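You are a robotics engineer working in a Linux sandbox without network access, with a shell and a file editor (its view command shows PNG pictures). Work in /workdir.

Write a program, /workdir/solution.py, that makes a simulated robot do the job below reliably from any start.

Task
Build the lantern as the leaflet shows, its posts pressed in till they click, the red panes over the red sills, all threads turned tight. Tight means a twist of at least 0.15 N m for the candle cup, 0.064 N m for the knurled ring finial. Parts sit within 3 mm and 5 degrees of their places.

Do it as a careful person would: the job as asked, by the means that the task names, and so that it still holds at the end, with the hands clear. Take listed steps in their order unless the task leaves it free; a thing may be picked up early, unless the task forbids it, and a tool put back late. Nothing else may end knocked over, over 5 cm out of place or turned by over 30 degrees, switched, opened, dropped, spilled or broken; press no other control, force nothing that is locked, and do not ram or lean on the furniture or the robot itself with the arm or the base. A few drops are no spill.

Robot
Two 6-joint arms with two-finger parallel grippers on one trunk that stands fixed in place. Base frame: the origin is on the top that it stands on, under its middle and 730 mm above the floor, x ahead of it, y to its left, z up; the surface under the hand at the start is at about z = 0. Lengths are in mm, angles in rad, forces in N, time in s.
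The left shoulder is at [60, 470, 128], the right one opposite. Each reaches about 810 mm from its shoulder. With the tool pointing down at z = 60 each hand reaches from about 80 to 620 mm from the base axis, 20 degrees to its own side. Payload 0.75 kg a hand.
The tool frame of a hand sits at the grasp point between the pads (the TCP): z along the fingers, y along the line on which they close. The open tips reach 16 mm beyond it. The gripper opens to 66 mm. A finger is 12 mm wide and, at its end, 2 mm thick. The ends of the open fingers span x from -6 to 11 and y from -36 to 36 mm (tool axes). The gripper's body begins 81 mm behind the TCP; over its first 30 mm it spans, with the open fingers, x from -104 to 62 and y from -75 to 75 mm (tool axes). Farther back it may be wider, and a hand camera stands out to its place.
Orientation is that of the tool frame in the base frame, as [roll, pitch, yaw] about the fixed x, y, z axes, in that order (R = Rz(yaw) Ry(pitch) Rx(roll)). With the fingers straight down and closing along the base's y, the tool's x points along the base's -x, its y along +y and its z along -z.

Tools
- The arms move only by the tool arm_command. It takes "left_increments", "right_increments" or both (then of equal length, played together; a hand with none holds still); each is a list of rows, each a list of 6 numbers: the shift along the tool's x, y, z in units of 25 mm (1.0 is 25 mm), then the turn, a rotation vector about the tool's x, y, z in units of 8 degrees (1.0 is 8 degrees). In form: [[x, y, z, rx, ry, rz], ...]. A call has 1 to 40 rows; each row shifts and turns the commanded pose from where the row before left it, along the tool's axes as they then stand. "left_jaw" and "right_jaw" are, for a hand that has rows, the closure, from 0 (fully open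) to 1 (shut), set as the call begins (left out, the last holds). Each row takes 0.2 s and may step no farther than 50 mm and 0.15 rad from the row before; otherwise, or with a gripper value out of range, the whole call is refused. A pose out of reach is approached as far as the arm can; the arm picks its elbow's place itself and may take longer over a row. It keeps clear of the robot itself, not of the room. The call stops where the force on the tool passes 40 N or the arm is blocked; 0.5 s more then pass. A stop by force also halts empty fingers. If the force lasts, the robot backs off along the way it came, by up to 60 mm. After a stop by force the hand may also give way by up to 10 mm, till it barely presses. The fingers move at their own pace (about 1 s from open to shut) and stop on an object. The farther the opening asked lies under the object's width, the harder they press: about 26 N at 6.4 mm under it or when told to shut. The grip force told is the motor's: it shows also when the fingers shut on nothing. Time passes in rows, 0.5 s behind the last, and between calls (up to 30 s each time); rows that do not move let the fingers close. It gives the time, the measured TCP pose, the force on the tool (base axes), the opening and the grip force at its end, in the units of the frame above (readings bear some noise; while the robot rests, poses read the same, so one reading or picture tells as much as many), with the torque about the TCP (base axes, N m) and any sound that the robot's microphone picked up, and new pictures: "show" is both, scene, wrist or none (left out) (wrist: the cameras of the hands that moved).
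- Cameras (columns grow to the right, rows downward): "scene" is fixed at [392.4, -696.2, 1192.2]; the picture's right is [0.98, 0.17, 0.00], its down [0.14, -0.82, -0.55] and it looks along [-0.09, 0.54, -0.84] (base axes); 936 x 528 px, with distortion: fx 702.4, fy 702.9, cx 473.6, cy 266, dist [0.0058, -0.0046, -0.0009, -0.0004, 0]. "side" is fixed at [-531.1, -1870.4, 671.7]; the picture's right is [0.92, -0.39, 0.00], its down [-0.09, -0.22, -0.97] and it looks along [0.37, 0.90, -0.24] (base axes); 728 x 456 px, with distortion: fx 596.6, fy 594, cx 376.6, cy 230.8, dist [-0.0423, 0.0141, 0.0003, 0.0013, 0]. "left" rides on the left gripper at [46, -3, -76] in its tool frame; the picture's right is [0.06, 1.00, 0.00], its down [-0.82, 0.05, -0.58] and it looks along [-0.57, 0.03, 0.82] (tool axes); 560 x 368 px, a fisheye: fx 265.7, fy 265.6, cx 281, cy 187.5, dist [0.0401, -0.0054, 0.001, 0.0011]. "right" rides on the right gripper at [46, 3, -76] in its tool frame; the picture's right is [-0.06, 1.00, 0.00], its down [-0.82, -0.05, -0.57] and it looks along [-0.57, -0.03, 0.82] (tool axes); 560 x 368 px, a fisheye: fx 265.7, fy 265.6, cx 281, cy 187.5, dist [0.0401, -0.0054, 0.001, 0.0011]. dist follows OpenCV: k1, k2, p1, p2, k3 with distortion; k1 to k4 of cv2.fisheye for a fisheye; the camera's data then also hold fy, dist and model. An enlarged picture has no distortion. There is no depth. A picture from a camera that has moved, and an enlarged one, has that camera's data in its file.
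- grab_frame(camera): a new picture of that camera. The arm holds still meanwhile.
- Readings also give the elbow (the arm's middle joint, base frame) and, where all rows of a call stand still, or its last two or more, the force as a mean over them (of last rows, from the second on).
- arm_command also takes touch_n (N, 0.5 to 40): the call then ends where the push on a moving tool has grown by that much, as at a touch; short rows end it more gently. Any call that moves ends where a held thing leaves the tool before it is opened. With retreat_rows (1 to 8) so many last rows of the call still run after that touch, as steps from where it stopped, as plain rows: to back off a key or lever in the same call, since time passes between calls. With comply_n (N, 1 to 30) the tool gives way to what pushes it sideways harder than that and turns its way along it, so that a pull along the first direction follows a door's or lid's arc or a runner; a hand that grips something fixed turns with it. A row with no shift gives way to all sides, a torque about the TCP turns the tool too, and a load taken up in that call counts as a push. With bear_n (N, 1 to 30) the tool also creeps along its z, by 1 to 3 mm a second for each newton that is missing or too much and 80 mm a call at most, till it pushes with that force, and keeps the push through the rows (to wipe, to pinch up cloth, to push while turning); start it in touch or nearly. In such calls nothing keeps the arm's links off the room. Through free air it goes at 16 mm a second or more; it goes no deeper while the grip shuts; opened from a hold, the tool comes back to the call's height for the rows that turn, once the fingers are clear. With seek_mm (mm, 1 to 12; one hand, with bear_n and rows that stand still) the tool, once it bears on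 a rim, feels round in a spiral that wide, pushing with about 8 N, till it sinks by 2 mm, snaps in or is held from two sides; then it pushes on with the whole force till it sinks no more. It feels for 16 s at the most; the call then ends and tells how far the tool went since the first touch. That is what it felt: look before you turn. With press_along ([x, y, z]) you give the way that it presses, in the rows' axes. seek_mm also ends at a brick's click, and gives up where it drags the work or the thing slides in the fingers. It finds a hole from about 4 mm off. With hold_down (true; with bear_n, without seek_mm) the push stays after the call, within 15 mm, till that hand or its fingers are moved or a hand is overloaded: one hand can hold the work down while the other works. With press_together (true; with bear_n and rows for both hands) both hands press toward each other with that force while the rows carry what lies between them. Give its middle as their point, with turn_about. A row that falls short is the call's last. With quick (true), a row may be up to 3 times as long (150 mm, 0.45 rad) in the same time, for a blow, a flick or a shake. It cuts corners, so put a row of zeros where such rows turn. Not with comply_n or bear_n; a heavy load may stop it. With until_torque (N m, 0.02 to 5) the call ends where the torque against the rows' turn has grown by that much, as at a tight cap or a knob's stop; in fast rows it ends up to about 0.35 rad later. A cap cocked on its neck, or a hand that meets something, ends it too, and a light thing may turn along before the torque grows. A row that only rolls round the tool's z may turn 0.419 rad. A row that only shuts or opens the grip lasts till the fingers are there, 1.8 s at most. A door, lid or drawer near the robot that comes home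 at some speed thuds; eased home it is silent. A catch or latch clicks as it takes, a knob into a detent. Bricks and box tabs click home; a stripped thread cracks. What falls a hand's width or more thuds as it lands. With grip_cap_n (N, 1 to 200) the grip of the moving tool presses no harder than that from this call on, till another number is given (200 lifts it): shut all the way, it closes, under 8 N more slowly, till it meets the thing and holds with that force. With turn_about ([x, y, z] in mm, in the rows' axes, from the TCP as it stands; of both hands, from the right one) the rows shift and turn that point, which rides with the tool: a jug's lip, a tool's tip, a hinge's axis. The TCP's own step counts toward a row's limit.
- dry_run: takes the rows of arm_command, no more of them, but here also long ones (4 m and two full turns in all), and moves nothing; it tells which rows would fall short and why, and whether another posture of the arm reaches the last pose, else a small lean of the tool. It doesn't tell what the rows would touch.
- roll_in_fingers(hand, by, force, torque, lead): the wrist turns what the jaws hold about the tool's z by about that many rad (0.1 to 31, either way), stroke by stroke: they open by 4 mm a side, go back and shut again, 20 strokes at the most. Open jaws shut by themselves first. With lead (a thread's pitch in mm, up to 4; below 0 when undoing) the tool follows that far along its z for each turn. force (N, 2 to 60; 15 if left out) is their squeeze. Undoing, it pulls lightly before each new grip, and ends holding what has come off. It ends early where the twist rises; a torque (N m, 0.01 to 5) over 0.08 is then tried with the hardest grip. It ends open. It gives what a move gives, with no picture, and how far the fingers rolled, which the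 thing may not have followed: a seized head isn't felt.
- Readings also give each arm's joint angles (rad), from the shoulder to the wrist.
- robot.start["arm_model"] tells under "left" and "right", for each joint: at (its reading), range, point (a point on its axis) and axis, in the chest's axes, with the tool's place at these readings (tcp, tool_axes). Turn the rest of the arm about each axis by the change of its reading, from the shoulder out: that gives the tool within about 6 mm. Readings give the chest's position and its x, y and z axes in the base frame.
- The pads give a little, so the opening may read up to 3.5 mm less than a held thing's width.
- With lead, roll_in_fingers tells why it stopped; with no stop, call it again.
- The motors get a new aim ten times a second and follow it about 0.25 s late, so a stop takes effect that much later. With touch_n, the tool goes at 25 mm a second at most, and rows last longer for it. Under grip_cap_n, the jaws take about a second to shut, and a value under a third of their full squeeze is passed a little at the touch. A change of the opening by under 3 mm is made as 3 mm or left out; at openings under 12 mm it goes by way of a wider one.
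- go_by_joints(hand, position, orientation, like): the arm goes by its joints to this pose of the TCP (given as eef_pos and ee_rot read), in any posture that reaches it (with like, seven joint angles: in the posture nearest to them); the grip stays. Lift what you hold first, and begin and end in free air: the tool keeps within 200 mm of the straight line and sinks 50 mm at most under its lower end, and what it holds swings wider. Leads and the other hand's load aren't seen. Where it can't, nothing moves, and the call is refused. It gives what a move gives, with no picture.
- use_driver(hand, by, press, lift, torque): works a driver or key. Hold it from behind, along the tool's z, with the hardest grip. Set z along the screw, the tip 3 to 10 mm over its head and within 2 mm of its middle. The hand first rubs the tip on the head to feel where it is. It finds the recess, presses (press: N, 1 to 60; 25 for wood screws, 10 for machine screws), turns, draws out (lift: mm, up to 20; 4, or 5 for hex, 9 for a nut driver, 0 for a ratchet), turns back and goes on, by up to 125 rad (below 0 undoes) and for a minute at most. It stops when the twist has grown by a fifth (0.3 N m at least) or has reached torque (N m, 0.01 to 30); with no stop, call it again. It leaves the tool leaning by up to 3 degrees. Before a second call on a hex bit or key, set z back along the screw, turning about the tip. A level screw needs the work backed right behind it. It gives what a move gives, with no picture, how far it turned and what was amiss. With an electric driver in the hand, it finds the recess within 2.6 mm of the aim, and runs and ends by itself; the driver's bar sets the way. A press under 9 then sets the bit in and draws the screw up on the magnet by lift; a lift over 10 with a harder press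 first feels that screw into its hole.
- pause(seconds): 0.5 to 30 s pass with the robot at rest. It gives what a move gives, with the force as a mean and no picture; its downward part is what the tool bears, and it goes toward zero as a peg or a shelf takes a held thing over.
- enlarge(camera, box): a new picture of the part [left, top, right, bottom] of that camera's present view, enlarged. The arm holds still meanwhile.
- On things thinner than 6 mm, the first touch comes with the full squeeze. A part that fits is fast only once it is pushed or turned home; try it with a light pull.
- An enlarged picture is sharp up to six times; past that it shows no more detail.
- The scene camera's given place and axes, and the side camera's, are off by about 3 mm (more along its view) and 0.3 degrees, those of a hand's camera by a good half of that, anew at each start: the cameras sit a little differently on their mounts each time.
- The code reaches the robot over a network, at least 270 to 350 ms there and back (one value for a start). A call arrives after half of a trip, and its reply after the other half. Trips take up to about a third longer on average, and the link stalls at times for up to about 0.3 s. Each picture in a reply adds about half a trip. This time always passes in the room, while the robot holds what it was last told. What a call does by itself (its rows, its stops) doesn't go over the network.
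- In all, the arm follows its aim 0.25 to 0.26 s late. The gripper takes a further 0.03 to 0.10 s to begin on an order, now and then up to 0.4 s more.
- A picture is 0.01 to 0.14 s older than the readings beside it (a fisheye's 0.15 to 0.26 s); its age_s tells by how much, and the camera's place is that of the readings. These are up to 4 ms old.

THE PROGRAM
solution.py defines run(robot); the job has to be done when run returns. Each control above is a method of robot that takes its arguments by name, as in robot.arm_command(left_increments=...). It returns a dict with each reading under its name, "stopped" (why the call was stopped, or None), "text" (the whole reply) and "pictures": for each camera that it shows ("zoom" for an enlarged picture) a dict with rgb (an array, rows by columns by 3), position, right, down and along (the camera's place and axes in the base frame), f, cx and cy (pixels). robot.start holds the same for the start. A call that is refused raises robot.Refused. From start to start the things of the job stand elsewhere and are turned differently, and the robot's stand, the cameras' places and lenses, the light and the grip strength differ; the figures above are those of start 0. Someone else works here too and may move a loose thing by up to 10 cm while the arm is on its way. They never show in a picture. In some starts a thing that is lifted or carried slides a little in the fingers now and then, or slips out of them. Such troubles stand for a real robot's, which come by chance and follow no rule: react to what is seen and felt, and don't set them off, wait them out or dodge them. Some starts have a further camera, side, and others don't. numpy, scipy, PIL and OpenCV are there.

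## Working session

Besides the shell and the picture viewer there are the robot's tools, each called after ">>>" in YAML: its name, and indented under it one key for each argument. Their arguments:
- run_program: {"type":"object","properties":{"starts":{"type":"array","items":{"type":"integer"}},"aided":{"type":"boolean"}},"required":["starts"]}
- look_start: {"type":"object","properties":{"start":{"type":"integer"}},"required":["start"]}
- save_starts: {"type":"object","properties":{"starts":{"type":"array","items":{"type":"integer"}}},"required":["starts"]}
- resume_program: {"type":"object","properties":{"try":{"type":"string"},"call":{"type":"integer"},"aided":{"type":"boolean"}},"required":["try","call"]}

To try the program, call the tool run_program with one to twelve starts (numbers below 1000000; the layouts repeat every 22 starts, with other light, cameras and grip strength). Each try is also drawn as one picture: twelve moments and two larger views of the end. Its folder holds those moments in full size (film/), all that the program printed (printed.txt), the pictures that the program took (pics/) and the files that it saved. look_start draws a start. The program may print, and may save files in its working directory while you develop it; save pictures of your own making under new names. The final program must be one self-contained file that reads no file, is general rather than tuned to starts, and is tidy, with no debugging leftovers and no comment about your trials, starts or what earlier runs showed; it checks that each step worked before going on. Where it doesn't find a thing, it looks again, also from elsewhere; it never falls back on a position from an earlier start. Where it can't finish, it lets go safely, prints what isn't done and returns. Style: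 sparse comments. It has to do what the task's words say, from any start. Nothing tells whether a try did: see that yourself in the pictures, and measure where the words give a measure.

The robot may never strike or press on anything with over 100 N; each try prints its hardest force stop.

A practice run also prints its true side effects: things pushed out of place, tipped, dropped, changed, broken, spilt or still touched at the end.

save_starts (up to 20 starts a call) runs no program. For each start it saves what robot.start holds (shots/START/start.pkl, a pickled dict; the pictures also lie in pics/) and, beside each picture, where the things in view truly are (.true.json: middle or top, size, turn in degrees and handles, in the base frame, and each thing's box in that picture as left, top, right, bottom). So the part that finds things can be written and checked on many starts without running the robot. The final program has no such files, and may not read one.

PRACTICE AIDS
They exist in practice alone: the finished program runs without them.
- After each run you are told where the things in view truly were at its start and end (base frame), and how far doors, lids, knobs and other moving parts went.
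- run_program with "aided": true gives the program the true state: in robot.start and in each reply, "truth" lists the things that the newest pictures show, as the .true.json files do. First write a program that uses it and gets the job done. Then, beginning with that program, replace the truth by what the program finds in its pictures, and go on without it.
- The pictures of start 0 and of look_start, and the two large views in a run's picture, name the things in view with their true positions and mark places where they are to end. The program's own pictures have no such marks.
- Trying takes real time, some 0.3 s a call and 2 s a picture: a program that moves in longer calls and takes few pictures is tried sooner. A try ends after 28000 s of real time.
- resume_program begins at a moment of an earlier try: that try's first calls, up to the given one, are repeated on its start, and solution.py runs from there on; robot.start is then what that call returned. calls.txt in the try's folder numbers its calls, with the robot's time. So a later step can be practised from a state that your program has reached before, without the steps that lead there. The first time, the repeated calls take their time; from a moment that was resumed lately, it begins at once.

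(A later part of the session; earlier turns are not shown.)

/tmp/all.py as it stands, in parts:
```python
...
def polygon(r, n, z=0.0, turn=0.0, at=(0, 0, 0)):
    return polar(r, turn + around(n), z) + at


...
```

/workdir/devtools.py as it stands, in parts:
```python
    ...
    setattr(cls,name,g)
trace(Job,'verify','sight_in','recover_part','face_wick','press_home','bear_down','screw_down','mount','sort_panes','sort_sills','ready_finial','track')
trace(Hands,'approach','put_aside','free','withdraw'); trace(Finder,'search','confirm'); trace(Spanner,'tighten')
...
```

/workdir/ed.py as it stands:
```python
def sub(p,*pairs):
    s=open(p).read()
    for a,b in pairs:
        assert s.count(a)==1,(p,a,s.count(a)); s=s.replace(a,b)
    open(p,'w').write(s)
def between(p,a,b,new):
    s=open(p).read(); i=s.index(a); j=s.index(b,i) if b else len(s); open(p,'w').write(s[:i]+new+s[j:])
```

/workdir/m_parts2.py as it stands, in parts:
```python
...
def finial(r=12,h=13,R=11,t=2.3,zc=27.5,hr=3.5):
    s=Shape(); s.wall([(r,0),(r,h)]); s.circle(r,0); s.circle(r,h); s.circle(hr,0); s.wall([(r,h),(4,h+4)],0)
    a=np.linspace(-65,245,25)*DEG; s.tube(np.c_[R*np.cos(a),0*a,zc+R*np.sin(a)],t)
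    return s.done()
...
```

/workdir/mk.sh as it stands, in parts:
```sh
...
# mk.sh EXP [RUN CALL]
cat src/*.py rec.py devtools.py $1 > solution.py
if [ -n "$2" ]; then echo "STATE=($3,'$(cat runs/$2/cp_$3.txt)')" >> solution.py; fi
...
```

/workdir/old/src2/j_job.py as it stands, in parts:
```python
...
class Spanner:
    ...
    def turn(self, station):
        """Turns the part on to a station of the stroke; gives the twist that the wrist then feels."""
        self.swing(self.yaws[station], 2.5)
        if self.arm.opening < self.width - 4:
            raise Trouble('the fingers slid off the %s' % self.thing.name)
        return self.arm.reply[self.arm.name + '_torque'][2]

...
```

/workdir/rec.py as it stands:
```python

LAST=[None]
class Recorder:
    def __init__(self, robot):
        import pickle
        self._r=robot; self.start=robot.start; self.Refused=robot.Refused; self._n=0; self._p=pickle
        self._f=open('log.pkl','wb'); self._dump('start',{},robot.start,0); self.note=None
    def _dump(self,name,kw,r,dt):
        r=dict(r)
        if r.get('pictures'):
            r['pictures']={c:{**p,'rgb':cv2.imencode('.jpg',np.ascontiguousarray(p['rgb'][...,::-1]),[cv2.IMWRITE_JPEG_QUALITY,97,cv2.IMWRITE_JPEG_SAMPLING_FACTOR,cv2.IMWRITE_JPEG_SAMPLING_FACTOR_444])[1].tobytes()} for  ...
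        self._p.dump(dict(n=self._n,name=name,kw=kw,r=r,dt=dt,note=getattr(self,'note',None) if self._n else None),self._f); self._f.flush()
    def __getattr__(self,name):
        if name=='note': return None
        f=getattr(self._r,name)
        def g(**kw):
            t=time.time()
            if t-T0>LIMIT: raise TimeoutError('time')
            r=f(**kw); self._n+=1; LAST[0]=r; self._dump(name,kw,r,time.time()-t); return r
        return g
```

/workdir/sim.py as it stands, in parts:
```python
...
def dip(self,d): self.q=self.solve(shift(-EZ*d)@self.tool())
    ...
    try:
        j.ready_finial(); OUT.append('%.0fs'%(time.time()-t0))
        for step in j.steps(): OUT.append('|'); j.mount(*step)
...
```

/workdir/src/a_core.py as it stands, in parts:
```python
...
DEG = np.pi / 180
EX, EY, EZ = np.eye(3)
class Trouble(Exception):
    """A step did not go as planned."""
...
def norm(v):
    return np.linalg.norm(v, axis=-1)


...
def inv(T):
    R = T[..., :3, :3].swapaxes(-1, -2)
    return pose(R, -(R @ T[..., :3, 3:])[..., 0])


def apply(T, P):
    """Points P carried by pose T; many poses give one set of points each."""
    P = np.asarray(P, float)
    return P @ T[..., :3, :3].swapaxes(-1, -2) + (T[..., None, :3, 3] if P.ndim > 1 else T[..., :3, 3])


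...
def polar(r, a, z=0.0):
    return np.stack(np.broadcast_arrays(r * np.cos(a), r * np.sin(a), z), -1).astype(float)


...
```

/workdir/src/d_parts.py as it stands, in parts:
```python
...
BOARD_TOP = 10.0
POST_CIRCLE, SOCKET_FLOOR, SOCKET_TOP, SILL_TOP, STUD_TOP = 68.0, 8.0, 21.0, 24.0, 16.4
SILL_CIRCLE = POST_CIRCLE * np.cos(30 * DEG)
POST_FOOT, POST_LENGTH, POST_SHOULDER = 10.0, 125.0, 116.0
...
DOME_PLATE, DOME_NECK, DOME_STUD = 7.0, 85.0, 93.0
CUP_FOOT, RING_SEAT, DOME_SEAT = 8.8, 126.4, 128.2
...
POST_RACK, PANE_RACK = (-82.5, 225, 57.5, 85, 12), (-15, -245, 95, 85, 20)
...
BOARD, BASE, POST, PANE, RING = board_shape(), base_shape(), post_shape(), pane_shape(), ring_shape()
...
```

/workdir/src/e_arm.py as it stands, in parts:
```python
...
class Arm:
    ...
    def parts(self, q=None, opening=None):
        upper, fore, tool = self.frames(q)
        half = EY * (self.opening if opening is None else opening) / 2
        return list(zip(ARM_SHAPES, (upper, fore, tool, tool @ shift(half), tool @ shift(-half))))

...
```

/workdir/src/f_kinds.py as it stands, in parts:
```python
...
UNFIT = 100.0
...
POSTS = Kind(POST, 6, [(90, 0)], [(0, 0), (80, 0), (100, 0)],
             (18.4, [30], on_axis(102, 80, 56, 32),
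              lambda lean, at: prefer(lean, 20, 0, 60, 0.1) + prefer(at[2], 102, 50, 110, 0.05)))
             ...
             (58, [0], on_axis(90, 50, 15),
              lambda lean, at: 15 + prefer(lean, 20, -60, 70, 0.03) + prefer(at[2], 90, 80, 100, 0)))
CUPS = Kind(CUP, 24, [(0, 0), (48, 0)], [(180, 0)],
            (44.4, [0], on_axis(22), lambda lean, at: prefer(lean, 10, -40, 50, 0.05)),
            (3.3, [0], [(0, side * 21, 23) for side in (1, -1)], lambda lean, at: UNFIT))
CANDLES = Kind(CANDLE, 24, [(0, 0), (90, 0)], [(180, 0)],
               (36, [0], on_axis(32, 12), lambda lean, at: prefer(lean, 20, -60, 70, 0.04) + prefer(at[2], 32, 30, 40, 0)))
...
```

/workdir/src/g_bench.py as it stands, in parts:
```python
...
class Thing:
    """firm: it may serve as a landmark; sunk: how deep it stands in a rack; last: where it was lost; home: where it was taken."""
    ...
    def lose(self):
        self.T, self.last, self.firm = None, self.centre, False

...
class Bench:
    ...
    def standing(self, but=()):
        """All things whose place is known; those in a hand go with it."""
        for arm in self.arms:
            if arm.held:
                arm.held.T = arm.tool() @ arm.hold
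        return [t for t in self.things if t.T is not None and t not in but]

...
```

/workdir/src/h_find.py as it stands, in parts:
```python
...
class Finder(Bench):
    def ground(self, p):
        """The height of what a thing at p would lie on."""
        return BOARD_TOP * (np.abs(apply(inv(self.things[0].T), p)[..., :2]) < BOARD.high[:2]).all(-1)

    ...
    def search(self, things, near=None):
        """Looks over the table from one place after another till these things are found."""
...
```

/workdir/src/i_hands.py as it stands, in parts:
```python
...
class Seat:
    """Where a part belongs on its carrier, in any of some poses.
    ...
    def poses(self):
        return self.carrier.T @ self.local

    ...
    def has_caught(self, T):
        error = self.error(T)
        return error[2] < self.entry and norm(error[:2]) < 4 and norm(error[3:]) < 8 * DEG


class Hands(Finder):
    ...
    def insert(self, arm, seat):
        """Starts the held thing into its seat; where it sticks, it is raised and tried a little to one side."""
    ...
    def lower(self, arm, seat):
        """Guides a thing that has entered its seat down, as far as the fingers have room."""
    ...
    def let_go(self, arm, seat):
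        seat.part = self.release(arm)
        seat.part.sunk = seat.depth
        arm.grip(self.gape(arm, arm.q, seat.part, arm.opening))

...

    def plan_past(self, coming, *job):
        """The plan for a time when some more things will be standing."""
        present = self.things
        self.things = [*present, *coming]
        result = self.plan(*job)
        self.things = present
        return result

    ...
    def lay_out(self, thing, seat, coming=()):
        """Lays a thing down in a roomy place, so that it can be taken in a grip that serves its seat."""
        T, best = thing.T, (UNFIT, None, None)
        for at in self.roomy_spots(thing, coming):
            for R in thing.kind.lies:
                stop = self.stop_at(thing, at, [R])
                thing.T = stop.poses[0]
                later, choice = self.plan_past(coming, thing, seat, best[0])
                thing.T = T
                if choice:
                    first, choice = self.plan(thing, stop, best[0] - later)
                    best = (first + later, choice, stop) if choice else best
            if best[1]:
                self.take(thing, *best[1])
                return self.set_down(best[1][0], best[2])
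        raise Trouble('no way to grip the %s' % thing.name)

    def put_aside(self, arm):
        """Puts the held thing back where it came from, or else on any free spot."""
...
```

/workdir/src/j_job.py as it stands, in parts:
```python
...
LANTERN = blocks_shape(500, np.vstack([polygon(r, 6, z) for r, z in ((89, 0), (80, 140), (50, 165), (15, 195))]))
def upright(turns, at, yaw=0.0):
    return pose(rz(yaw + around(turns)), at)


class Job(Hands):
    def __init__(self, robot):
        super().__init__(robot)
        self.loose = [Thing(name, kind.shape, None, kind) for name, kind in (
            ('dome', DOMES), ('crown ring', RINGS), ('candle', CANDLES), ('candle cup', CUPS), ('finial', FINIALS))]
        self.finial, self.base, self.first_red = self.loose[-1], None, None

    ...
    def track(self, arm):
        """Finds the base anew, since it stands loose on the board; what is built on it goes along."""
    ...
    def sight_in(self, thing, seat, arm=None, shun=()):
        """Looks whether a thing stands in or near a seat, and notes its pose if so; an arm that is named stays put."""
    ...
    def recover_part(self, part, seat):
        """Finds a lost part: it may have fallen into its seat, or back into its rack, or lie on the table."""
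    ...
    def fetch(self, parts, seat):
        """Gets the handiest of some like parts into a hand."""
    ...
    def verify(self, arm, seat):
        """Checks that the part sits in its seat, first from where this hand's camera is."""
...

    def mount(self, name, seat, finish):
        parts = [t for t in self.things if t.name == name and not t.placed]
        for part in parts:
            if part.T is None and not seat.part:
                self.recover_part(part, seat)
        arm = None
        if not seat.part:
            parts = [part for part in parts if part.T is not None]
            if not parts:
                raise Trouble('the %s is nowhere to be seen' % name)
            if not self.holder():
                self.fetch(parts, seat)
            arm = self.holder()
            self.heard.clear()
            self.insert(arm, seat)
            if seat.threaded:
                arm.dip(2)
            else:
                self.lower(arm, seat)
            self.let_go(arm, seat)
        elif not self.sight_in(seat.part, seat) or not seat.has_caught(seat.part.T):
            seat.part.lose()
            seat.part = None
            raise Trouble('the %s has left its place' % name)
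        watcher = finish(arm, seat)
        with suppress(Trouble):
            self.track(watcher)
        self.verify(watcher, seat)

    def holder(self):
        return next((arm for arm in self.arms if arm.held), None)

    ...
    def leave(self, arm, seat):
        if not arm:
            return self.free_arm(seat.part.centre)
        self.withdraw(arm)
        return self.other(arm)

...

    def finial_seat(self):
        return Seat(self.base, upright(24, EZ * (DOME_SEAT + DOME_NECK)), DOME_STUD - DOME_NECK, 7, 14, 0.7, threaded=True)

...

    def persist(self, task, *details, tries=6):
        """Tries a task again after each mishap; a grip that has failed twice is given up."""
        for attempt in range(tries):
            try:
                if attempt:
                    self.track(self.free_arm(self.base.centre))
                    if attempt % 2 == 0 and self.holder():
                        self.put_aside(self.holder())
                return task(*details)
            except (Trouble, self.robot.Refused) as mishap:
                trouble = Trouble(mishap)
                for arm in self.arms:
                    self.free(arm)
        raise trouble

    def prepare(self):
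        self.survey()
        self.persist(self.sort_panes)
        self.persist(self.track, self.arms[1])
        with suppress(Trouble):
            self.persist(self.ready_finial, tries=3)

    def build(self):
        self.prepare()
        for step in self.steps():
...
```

```bash
cd /workdir && export OMP_NUM_THREADS=1 OPENBLAS_NUM_THREADS=1 && python - <<'E'
from ed import *
sub('src/f_kinds.py',('''0.05)),
            (3.3, [0], [(0, side * 21, 23) for side in (1, -1)], lambda lean, at: UNFIT))''','''0.05)))'''),('15 + prefer','9 + prefer'))
sub('src/i_hands.py',
('''    def plan_past(self, coming, *job):
        """The plan for a time when some more things will be standing."""
        present = self.things
        self.things = [*present, *coming]
''','''    def plan_among(self, things, *job):
        """The plan for a time when these things will be standing."""
        present, self.things = self.things, things
'''),
('self.plan_past(coming, thing, seat, best[0])','self.plan_among([*self.things, *coming], thing, seat, best[0])'))
between('src/j_job.py','    def mount(self','    def holder(self',
'''    def put_in(self, parts, seat):
        """Gets one of some like parts into a seat; gives the hand that has just let go of it, if any."""
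        for part in parts:
            if part.T is None and not seat.part:
                self.recover_part(part, seat)
        if seat.part:
            if self.sight_in(seat.part, seat) and seat.has_caught(seat.part.T):
                return None
            seat.part.lose()
            seat.part = None
            raise Trouble('the %s has left its place' % parts[0].name)
        if all(part.T is None for part in parts):
            raise Trouble('the %s is nowhere to be seen' % parts[0].name)
        if not self.holder():
            self.fetch([part for part in parts if part.T is not None], seat)
        arm = self.holder()
        self.insert(arm, seat)
        if seat.threaded:
            arm.dip(2)
        else:
            self.lower(arm, seat)
        self.let_go(arm, seat)
        return arm

    def mount(self, name, seat, finish):
        watcher = finish(self.put_in([t for t in self.things if t.name == name and not t.placed], seat), seat)
        with suppress(Trouble):
            self.track(watcher)
        self.verify(watcher, seat)
        self.heard.clear()

''')
between('src/j_job.py','    def finial_seat(self','    def persist(self',
'''    def cup_seat(self):
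        return Seat(self.base, upright(24, EZ * CUP_FOOT), STUD_TOP - CUP_FOOT, 5.5, 24, 0.7, threaded=True)

    def finial_seat(self):
        return Seat(self.base, upright(24, EZ * (DOME_SEAT + DOME_NECK)), DOME_STUD - DOME_NECK, 7, 14, 0.7, threaded=True)

    def post_seats(self):
        seats = [Seat(self.base, upright(6, at), SOCKET_TOP - POST_FOOT, 8.5, 12, 1.4) for at in polygon(POST_CIRCLE, 6, POST_FOOT)]
        return sorted(seats, key=lambda seat: -norm(seat.poses[0][:3, 3] - self.arms[0].chain.shoulder))

    def ready_finial(self):
        """Moves the finial away while there is room, if the lantern would later be in the way of the hand."""
        seat, coming = self.finial_seat(), [Thing('lantern', LANTERN, self.base.T)]
        if self.holder():
            self.put_aside(self.holder())
        self.search([self.finial], self.finial.last)
        if self.finial.T is not None and not self.plan_among(self.things + coming, self.finial, seat, 14)[1]:
            self.lay_out(self.finial, seat, coming)

    def ready_cup(self):
        """Stands a post that keeps the hand from the cup loosely in the first socket; it is pressed home in its turn."""
        if self.cup.T is None:
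            return
        post = min((t for t in self.standing() if t.kind is POSTS), key=lambda t: norm(t.centre - self.cup.centre))
        costs = [self.plan_among(self.standing(but), self.cup, self.cup_seat())[0] for but in ([], [post])]
        if costs[0] > costs[1] + 6:
            self.leave(self.persist(self.put_in, [post], self.sockets[0]), self.sockets[0])

    def steps(self):
        """The leaflet's steps: the part, its seat, and what is left to do once it is in."""
        base = self.base
        yield 'candle cup', self.cup_seat(), self.screw_down
        yield 'candle', Seat(base, upright(24, EZ * (CUP_FOOT + 14)), 16, 12, 24), self.leave
        for seat in self.sockets:
            yield 'post', seat, self.press_home
        self.persist(self.sort_sills)
        for k in sorted(range(6), key=lambda k: -abs(base.T[:3, :3] @ polar(1, (k * 60 + 30) * DEG) @ [1, 1.7, 0])):
            a = (k * 60 + 30) * DEG
            seat = Seat(base, upright(2, polar(SILL_CIRCLE, a, SILL_TOP), a), POST_FOOT + POST_LENGTH - SILL_TOP, 99.5, 34, 0.8, 28)
            yield 'red pane' if k % 2 == self.first_red else 'brass pane', seat, self.leave
        yield 'crown ring', Seat(base, upright(6, EZ * RING_SEAT), 9, 5, 70), self.leave
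        yield 'dome', Seat(base, upright(6, EZ * DOME_SEAT), DOME_PLATE, 3.5, 70), self.leave
        yield 'finial', self.finial_seat(), self.screw_down

''')
sub('src/j_job.py',
('self.finial, self.base, self.first_red = self.loose[-1], None, None','self.cup, self.finial = self.loose[-2:]\n        self.base, self.sockets, self.first_red = None, None, None'),
('''        self.persist(self.track, self.arms[1])
        with suppress(Trouble):
            self.persist(self.ready_finial, tries=3)
''','''        self.persist(self.track, self.arms[1])
        self.sockets = self.post_seats()
        with suppress(Trouble):
            self.persist(self.ready_finial, tries=3)
        self.ready_cup()
'''))
sub('src/h_find.py',
('''        return BOARD_TOP * (np.abs(apply(inv(self.things[0].T), p)[..., :2]) < BOARD.high[:2]).all(-1)''',
'''        at, tiers = apply(inv(self.things[0].T), p)[..., :2], ((0, 0, *BOARD.high[:2], BOARD_TOP), POST_RACK, PANE_RACK)
        return sum(height * (np.abs(at - [x, y]) < [dx, dy]).all(-1) for x, y, dx, dy, height in tiers)'''))
sub('sim.py',('j.ready_finial(); OUT','j.sockets=j.post_seats(); j.ready_finial(); j.ready_cup(); OUT'))
sub('devtools.py',("'ready_finial',","'ready_finial','ready_cup',"))
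E
python sim.py 11 | cut -c1-300; grep -n "slipped" runs/018*/log.txt | grep "in mount" | head
```

```text
11 l100 45s|TROUBLE no way to grip the candle cup ['mount', 'put_in', 'fetch', 'lay_out'] 99s
```

```bash
cd /workdir && ls && wc -l src/*.py && cat mk.sh && cat exp12.py
```

```text
aims.py
b1.py
b2.py
b3.py
b4.py
b5.py
b6.py
b7.py
b8.py
cal1.py
cal2.py
cal3.py
cal4.py
cal5.py
cal6.py
cal7.py
calls.py
chk.py
dev.py
devtools.py
ed.py
exp1.py
exp10.py
exp11.py
exp12.py
exp13.py
exp2.py
exp3.py
exp4.py
exp5.py
exp6.py
exp7.py
exp8.py
exp9.py
lg.py
lv.sh
m_base.py
m_fin.py
m_parts.py
m_parts2.py
mem.py
mk.sh
mont.py
o1.txt
o2.txt
old
pics
rec.py
runs
runv.py
shots
sim.py
solution.py
src
st.py
start0
sw.py
t1.py
t2.py
t3.py
t4.py
t5.py
t6.py
t7.py
t8.py
t9.py
tab.py
tm.py
v
  107 src/a_core.py
   64 src/b_view.py
  276 src/c_fit.py
  144 src/d_parts.py
  266 src/e_arm.py
   57 src/f_kinds.py
  251 src/g_bench.py
  114 src/h_find.py
  322 src/i_hands.py
  425 src/j_job.py
 2026 total
#!/bin/bash
# mk.sh EXP [RUN CALL]
cat src/*.py rec.py devtools.py $1 > solution.py
if [ -n "$2" ]; then echo "STATE=($3,'$(cat runs/$2/cp_$3.txt)')" >> solution.py; fi
python -c "import ast;ast.parse(open('solution.py').read())"

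STOP=99; LIMIT=9000
_sills=Job.sort_sills
Job.sort_sills=lambda s:_sills(s) if s.first_red is None else None
_mount=Job.mount; MIS=[]
def mount(s,*a):
    try: return _mount(s,*a)
    except Trouble as e: MIS.append('%d:%s'%(REC[0]._n,str(e).replace('the ',''))); raise
Job.mount=mount
def body(robot):
    failed=[]
    if STATE: j=restore()
    else:
        j=Job(robot); j.done=0; j.prepare()
        for t in j.loose: log('FOUND',t.name,None if t.T is None else (t.centre.round(),round(np.arccos(np.clip(t.T[2,2],-1,1))/DEG)))
        checkpoint(j,'survey')
    try:
        for k,step in enumerate(j.steps()):
            if j.done<=k<STOP:
                if step[0]=='candle' and failed: continue
                log('STEP',k,step[0])
                try: j.persist(j.mount,*step)
                except Trouble as e:
                    failed.append(step[0]); log('FAILED',step[0],e); j.stand_back()
                    if len(failed)>1 or step[0] in ('post','crown ring','dome'): break
                j.done=k+1; checkpoint(j,step[0])
        j.stand_back()
    finally: print('FAILED' if failed else 'OK',failed,j.done,'; '.join(MIS))
```

```bash
cd /workdir && cat src/j_job.py
```

```text
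# ---------------------------------------------------------------- threads

SQUEEZE, STEP = 20, 0.14
FREE_RUN, HOME = 0.8, 1.3  # heights: down to which a part is turned at one go, and under which a stop counts
ADVANCE = 1 / (2 * np.pi)  # mm to the radian


class Spanner:
    """Screws a round part down with the fingers, stroke by stroke."""

    def __init__(self, job, seat, height, width):
        self.job, self.seat, self.thing, self.height, self.width = job, seat, seat.part, height, width
        options = []
        for arm in job.arms:
            yaws = heading(self.thing.centre - arm.chain.shoulder) + np.linspace(2.4, -2.4, 49)
            for lean in np.arange(0, 61, 10) * DEG:
                Q, before = (arm.solve(self.tools(yaws, lean) @ shift(-EZ * back)) for back in (0, 25))
                fine = (strain(Q) < 5) & within_limits(before)
                fine &= job.clearance(arm, Q, spare(width), [self.thing], []) > 1.5
                runs = np.split(np.arange(len(yaws)), np.flatnonzero(np.diff(fine)) + 1)
                options += [(np.ptp(yaws[r]) - 1.5 * lean, arm, lean, yaws[r]) for r in runs if fine[r[0]] and len(r) > 6]
        if not options:
            raise Trouble('no room to turn the %s' % self.thing.name)
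        self.arm, self.lean, yaws = max(options, key=lambda o: o[0])[1:]
        self.yaws, self.yaw = np.linspace(yaws[0], yaws[-1], 10 if self.lean else 6), yaws[0]
        job.make_way(self.arm, self.arm.solve(self.tools(self.yaws, self.lean)))
        job.travel(self.arm, self.arm.solve(self.tools(self.yaw, self.lean) @ shift(-EZ * 25)), jaw=spare(width))
        self.measure(2)
        self.arm.slide(self.tools(self.yaw, self.lean), pace=8)

    def tools(self, yaws, lean):
        return pose(down(yaws, lean), apply(self.thing.T, EZ * self.height)) @ shift(-PAD * [0.6, 1, 1])

    def measure(self, sigma=1.0):
        """How high the part stands over its seat."""
        job = self.job
        view = job.look(self.arm, marks=job.lantern())
        fit = job.refit(self.thing, view, [0.7 * sigma, 0.7 * sigma, sigma, 0.01, 0.01, 0.01], self.thing.figure)
        if not (view.placed and fit.sound):
            raise Trouble('the %s is not where it was' % self.thing.name)
        self.thing.T = fit.T
        return self.seat.error(fit.T)[2]

    def twist(self, reply):
        """The twist that the arm feels about the part's axis."""
        lever = (self.arm.tool()[:3, 3] - self.thing.centre) / 1000
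        return (reply[self.arm.name + '_torque'] + np.cross(lever, reply[self.arm.name + '_contact_force']))[2]

    def feel(self):
        return np.mean([self.twist(self.job.robot.pause(seconds=0.5)) for _ in range(3)])

    def swing(self, yaw, sink=0.0):
        yaws = np.linspace(self.yaw, yaw, int(abs(yaw - self.yaw) / 0.08) + 2)[1:]
        path, self.yaw = self.arm.solve(shift(-EZ * sink) @ self.tools(yaws, self.lean)), yaw
        self.arm.follow(path, 38 - 10 * self.lean * bool(sink), free=not sink)
        return self.twist(self.arm.reply)

    def stroke(self, height, idle, twist):
        """Turns the part, at one go while it is high and then in short steps; tells whether it met this twist."""
        arm, end, held = self.arm, self.yaws[-1], -np.inf
        arm.settle(self.tools(self.yaw, self.lean), within=(1, 1.5, 1.5 * DEG), tries=3)
        arm.grip(0, SQUEEZE)
        if arm.opening < self.width - 4:
            raise Trouble('the fingers missed the %s' % self.thing.name)
        step = max((height - FREE_RUN) / ADVANCE, STEP)
        while self.yaw > end and arm.opening > self.width - 4 and held < idle(self.yaw) + twist:
            felt, step = self.swing(max(self.yaw - step, end), 2.5), STEP
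            held = self.feel() if felt > idle(self.yaw) + 0.8 * twist else -np.inf
        arm.grip(spare(self.width))
        return held > idle(self.yaw) + twist and held > self.feel() + 0.8 * twist

    def tighten(self, twist):
        """Turns till the part, down on its seat, meets the hand with this twist, or the fingers only slip on it."""
        friction = [self.swing(yaw) for yaw in self.yaws[1:]]
        idle = partial(np.interp, xp=self.yaws[:0:-1], fp=gaussian_filter1d(friction[::-1], 0.8 if self.lean else 3))
        lowest, expected, in_vain = np.inf, np.inf, 0.0
        while in_vain < 9:
            self.swing(self.yaws[0])
            height = self.measure()
            if height < lowest - 0.4:
                lowest, in_vain = height, 0.0
            stopped = self.stroke(min(height, expected), idle, twist)
            turned = self.yaws[0] - self.yaw
            expected, in_vain = height - ADVANCE * turned, in_vain + max(turned, 1.5)
            if stopped and expected < HOME:
                break
        self.job.withdraw(self.arm)
        return (expected if stopped else height) < HOME


# ---------------------------------------------------------------- the job

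LANTERN = blocks_shape(500, np.vstack([polygon(r, 6, z) for r, z in ((89, 0), (80, 140), (50, 165), (15, 195))]))


def upright(turns, at, yaw=0.0):
    return pose(rz(yaw + around(turns)), at)


class Job(Hands):
    def __init__(self, robot):
        super().__init__(robot)
        self.loose = [Thing(name, kind.shape, None, kind) for name, kind in (
            ('dome', DOMES), ('crown ring', RINGS), ('candle', CANDLES), ('candle cup', CUPS), ('finial', FINIALS))]
        self.cup, self.finial = self.loose[-2:]
        self.base, self.sockets, self.first_red = None, None, None

    def survey(self):
        """Finds the board, in the scene's picture or else in a hand's, and then the loose parts."""
        scene = View(self.robot.grab_frame(camera='scene')['pictures']['scene'])
        scene.blockers = [(s, inv(scene.T) @ T, 8) for arm in self.arms for s, T in arm.parts()]
        for source in (None, *self.arms):
            for arm in self.arms:
                arm.forget()
            T = find_kit(self.picture(source) if source else scene)
            self.things = kit_at(pose(rz(heading(T[:3, 0])), [T[0, 3], T[1, 3], BOARD_TOP])) + self.loose
            if all([self.look(arm).placed for arm in self.arms]):
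                self.base = self.things[1]
                self.base.placed = True
                return self.search(self.loose)
        raise Trouble('the kit is nowhere to be seen')

    def redness(self, patches, normal, rise):
        """How red each patch, (thing, points on it), is; seen from where its face shows."""
        points = [apply(thing.T, P) for thing, P in patches]
        readings, arm, shun = [[] for _ in patches], self.free_arm(np.mean(points, (0, 1))), []
        for attempt in range(4):
            self.vantage(arm, np.vstack(points), 280, rise, shun=shun)
            view = self.look(arm)
            shun.append(view.T[:3, 3])
            for (thing, _), P, found in zip(patches, points, readings):
                facing = np.abs(unit(P - view.T[:3, 3]) @ thing.T[:3, :3] @ normal) > 0.25
                u, v = np.rint(view.project(P[self.in_sight(view, P, [thing]) & facing])).astype(int).T
                found += list(np.log((view.rgb[v, u, 0] + 10.0) / (view.rgb[v, u, 1] + 10.0)))
            values = np.array([np.median(found) if len(found) > 5 else np.nan for found in readings])
            if np.diff(np.sort(values))[2] > 0.15 and np.isfinite(values).all():
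                break
        return np.nan_to_num(values, nan=np.nanmean(values))

    def sort_panes(self):
        panes = [t for t in self.things if t.kind is PANES]
        red = self.redness([(t, grid([-2], range(-20, 21, 8), range(40, 95, 8))) for t in panes], EX, 45 * DEG)
        for pane, rank in zip(panes, np.argsort(np.argsort(red))):
            pane.name = 'red pane' if rank > 2 else 'brass pane'

    def sort_sills(self):
        top = grid(SILL_CIRCLE + np.array([-2, 0, 2]), range(-15, 16, 5), [SILL_TOP])
        red = self.redness([(self.base, top @ rz(a + 30 * DEG).T) for a in around(6)], EZ, 55 * DEG)
        self.first_red = int(red[1::2].sum() > red[::2].sum())

    def track(self, arm):
        """Finds the base anew, since it stands loose on the board; what is built on it goes along."""
        built, shun = self.lantern(), []
        for spread in (4, 8, 40, 40):
            if shun:
                self.vantage(arm, self.base.corners, 300, 55 * DEG, shun=shun[1:])
            view = self.look(arm, marks=[t for t in self.standing(built) if t.firm])
            shun.append(view.T[:3, 3])
            cov = covariance((spread, spread, 0.5, 0.003, 0.003, spread / 130))
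            fit = Fit(view, models(built), self.base.T, cov + carry(2 * view.cov, np.eye(4), self.base.T),
                      models(self.standing(built)))
            if fit.sound and fit.count > 80:
                x = cov @ fit.prior @ fit.x * [1, 1, 0, 0, 0, 1]
                level = motion(self.base.T, x * (norm(x * [1, 1, 1, 1, 1, 100]) > 2.5))
                for thing in built:
                    thing.T = level @ thing.T
                return
        raise Trouble('the base is nowhere to be seen')

    def face_wick(self, candle):
        """Makes sure which end of the candle has the wick."""
        arm = self.free_arm(candle.centre)
        self.vantage(arm, candle.corners, 200, 60 * DEG)
        self.look(arm)
        view, ends = self.picture(arm, candle.centre + 1.5 * (candle.corners - candle.centre)), []
        for T in (candle.T, candle.T @ pose(rx(np.pi), 2 * CANDLE.middle)):
            T = Fit(view, [(CANDLE, T)], shift(candle.centre), (3, 3, 3, 0.06, 0.06, 0.06)).T
            wick = Fit(view, [(WICK, T)], shift(apply(T, EZ * 48)), np.repeat([0.6, 0.05], 3), search=False, effort=0)
            ends.append((wick.score if wick.count > 2 else 0.45, T))
        candle.T = max(ends, key=lambda end: end[0])[1]

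    # ------------------------------------------------------------ one part

    def sight_in(self, thing, seat, arm=None, shun=()):
        """Looks whether a thing stands in or near a seat, and notes its pose if so; an arm that is named stays put."""
        T = seat.poses[0] if thing.T is None else seat.nearest(thing.T)
        corners, middle = apply(T, thing.shape.corners), apply(T, thing.shape.middle)
        if not arm:
            arm = self.free_arm(middle)
            self.vantage(arm, corners, 260, 45 * DEG, shun=shun)
        view = self.look(arm, np.vstack([corners, seat.mouth(30)]), seat.final and self.lantern())
        others = models(self.standing([thing]))
        fit = Fit(view, [(thing.figure, T)], shift(middle), (1.5, 1.5, 5, 0.025, 0.025, 0.03), others)
        if view.placed and fit.sound:
            sight = unit(middle - view.T[:3, 3])  # a picture tells little about the place along it
            thing.T = shift(-sight * np.clip(sight[:2] @ fit.x[:2] / (sight[:2] @ sight[:2] + 0.1), -4, 4)) @ fit.T
            thing.sunk = max(seat.depth - seat.error(thing.T)[2], 0)
        return view.placed and fit.sound

    def recover_part(self, part, seat):
        """Finds a lost part: it may have fallen into its seat, or back into its rack, or lie on the table."""
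        for place in (seat, part.home):
            if part.last is not None and place and norm((place.poses[0][:3, 3] - part.last)[:2]) < 30:
                if self.sight_in(part, place):
                    seat.part = part if seat.has_caught(part.T) else None
                    return
        self.search([part], part.last)

    def fetch(self, parts, seat):
        """Gets the handiest of some like parts into a hand."""
        if parts[0].kind is CANDLES and (parts[0].T[2, 2] < 0.9 or parts[0].last is not None):
            self.face_wick(parts[0])
        for attempt in range(2):
            best = UNFIT, None, None
            for part in parts:
                cost, choice = self.plan(part, seat, best[0])
                best = (cost, choice, part) if choice else best
            if best[1]:
                return self.take(best[2], *best[1])
            self.lay_out(parts[0], seat)
        raise Trouble('no way to grip the %s' % parts[0].name)

    def verify(self, arm, seat):
        """Checks that the part sits in its seat, first from where this hand's camera is."""
        part, middle, shun = seat.part, shift(seat.part.shape.middle), []
        for watcher in (arm, None, None):
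            seen = self.sight_in(part, seat, watcher, shun)
            error = gap(seat.nearest(part.T) @ middle, part.T @ middle)
            if seen and norm(error[:3]) < 2.3 and norm(error[3:]) < 3.5 * DEG:
                part.T, part.placed, part.firm = seat.nearest(part.T), True, True
                return
            shun.append((watcher or self.free_arm(part.centre)).lens.T[:3, 3])
        if not seat.threaded and part.kind is not POSTS:
            seat.part = None
        raise Trouble('the %s does not sit in its place' % part.name)

    def put_in(self, parts, seat):
        """Gets one of some like parts into a seat; gives the hand that has just let go of it, if any."""
        for part in parts:
            if part.T is None and not seat.part:
                self.recover_part(part, seat)
        if seat.part:
            if self.sight_in(seat.part, seat) and seat.has_caught(seat.part.T):
                return None
            seat.part.lose()
            seat.part = None
            raise Trouble('the %s has left its place' % parts[0].name)
        if all(part.T is None for part in parts):
            raise Trouble('the %s is nowhere to be seen' % parts[0].name)
        if not self.holder():
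            self.fetch([part for part in parts if part.T is not None], seat)
        arm = self.holder()
        self.insert(arm, seat)
        if seat.threaded:
            arm.dip(2)
        else:
            self.lower(arm, seat)
        self.let_go(arm, seat)
        return arm

    def mount(self, name, seat, finish):
        watcher = finish(self.put_in([t for t in self.things if t.name == name and not t.placed], seat), seat)
        with suppress(Trouble):
            self.track(watcher)
        self.verify(watcher, seat)
        self.heard.clear()

    def holder(self):
        return next((arm for arm in self.arms if arm.held), None)

    # Each finish takes the hand that has just let go, if any, and gives the arm best placed to check the result.

    def leave(self, arm, seat):
        if not arm:
            return self.free_arm(seat.part.centre)
        self.withdraw(arm)
        return self.other(arm)

    def press_home(self, arm, seat):
        """Takes a post by its pin, so that the fingertips bear on its shoulder, and presses till it clicks."""
        post, height = seat.part, POST_SHOULDER + 8.0
        post.T = seat.nearest(post.T)
        if not arm:
            choice = self.plan(post, seat)[1]
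            if not choice:
                raise Trouble('no room to press the post')
            arm = choice[0]
            self.approach(post, *choice)
        tool = arm.tool()
        R = down(heading(tool[:3, 1]) - np.pi / 2, min(np.arccos(-tool[2, 2]), 30 * DEG))
        for attempt in range(6):
            if 'snap' in self.heard:
                break
            tool = pose(R, apply(seat.nearest(post.T), EZ * height)) @ shift(-PAD)
            if attempt:
                self.look(arm, marks=self.lantern())
            arm.slide(tool, pace=8)
            arm.settle(tool, within=(1, 1, 1.5 * DEG))
            arm.grip(0)
            if 2.5 < arm.opening < 8:
                self.bear_down(arm)
            else:
                height += 2 if arm.opening > 8 else -2
            arm.grip(32)
        self.withdraw(arm)
        if 'snap' not in self.heard:
            raise Trouble('the post has not clicked')
        return self.other(arm)

    def bear_down(self, arm):
        start = arm.tool()[:3, 3]
        with suppress(Trouble):
            for force in range(6, 35, 4):
                if 'snap' in self.heard or norm(arm.tool()[:3, 3] - start) > 8 or arm.opening < 2:
                    break
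                arm.follow([arm.q], push=-EZ * force)
        arm.follow([arm.q], free=False)

    def screw_down(self, arm, seat):
        watcher = self.leave(arm, seat)
        if seat.tight:
            return watcher
        height, width, twist = (22, 44.4, 0.22) if seat.part.kind is CUPS else (9, 24.2, 0.13)
        spanner = Spanner(self, seat, height, width)
        seat.tight = spanner.tighten(twist)
        if not seat.tight:
            seat.part = None
            raise Trouble('the %s does not screw down' % spanner.thing.name)
        return spanner.arm

    # ------------------------------------------------------------ all parts

    def cup_seat(self):
        return Seat(self.base, upright(24, EZ * CUP_FOOT), STUD_TOP - CUP_FOOT, 5.5, 24, 0.7, threaded=True)

    def finial_seat(self):
        return Seat(self.base, upright(24, EZ * (DOME_SEAT + DOME_NECK)), DOME_STUD - DOME_NECK, 7, 14, 0.7, threaded=True)

    def post_seats(self):
        seats = [Seat(self.base, upright(6, at), SOCKET_TOP - POST_FOOT, 8.5, 12, 1.4) for at in polygon(POST_CIRCLE, 6, POST_FOOT)]
        return sorted(seats, key=lambda seat: -norm(seat.poses[0][:3, 3] - self.arms[0].chain.shoulder))

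    def ready_finial(self):
        """Moves the finial away while there is room, if the lantern would later be in the way of the hand."""
        seat, coming = self.finial_seat(), [Thing('lantern', LANTERN, self.base.T)]
        if self.holder():
            self.put_aside(self.holder())
        self.search([self.finial], self.finial.last)
        if self.finial.T is not None and not self.plan_among(self.things + coming, self.finial, seat, 14)[1]:
            self.lay_out(self.finial, seat, coming)

    def ready_cup(self):
        """Stands a post that keeps the hand from the cup loosely in the first socket; it is pressed home in its turn."""
        if self.cup.T is None:
            return
        post = min((t for t in self.standing() if t.kind is POSTS), key=lambda t: norm(t.centre - self.cup.centre))
        costs = [self.plan_among(self.standing(but), self.cup, self.cup_seat())[0] for but in ([], [post])]
        if costs[0] > costs[1] + 6:
            self.leave(self.persist(self.put_in, [post], self.sockets[0]), self.sockets[0])

    def steps(self):
        """The leaflet's steps: the part, its seat, and what is left to do once it is in."""
        base = self.base
        yield 'candle cup', self.cup_seat(), self.screw_down
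        yield 'candle', Seat(base, upright(24, EZ * (CUP_FOOT + 14)), 16, 12, 24), self.leave
        for seat in self.sockets:
            yield 'post', seat, self.press_home
        self.persist(self.sort_sills)
        for k in sorted(range(6), key=lambda k: -abs(base.T[:3, :3] @ polar(1, (k * 60 + 30) * DEG) @ [1, 1.7, 0])):
            a = (k * 60 + 30) * DEG
            seat = Seat(base, upright(2, polar(SILL_CIRCLE, a, SILL_TOP), a), POST_FOOT + POST_LENGTH - SILL_TOP, 99.5, 34, 0.8, 28)
            yield 'red pane' if k % 2 == self.first_red else 'brass pane', seat, self.leave
        yield 'crown ring', Seat(base, upright(6, EZ * RING_SEAT), 9, 5, 70), self.leave
        yield 'dome', Seat(base, upright(6, EZ * DOME_SEAT), DOME_PLATE, 3.5, 70), self.leave
        yield 'finial', self.finial_seat(), self.screw_down

    def persist(self, task, *details, tries=6):
        """Tries a task again after each mishap; a grip that has failed twice is given up."""
        for attempt in range(tries):
            try:
                if attempt:
                    self.track(self.free_arm(self.base.centre))
                    if attempt % 2 == 0 and self.holder():
                        self.put_aside(self.holder())
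                return task(*details)
            except (Trouble, self.robot.Refused) as mishap:
                trouble = Trouble(mishap)
                for arm in self.arms:
                    self.free(arm)
        raise trouble

    def prepare(self):
        self.survey()
        self.persist(self.sort_panes)
        self.persist(self.track, self.arms[1])
        self.sockets = self.post_seats()
        with suppress(Trouble):
            self.persist(self.ready_finial, tries=3)
        self.ready_cup()

    def build(self):
        self.prepare()
        for step in self.steps():
            self.persist(self.mount, *step)

    def stand_back(self):
        for arm in self.arms:
            with suppress(Trouble):
                if arm.held:
                    self.put_aside(arm)
                self.park(arm)


def run(robot):
    job = Job(robot)
    try:
        job.build()
        print('The lantern is built.')
    except Trouble as trouble:
        left = [thing.name for thing in job.things or job.loose if thing.kind and not thing.placed]
        print('Not finished: %s. Not in place: %s.' % (trouble, ', '.join(left)))
    finally:
        job.stand_back()
```

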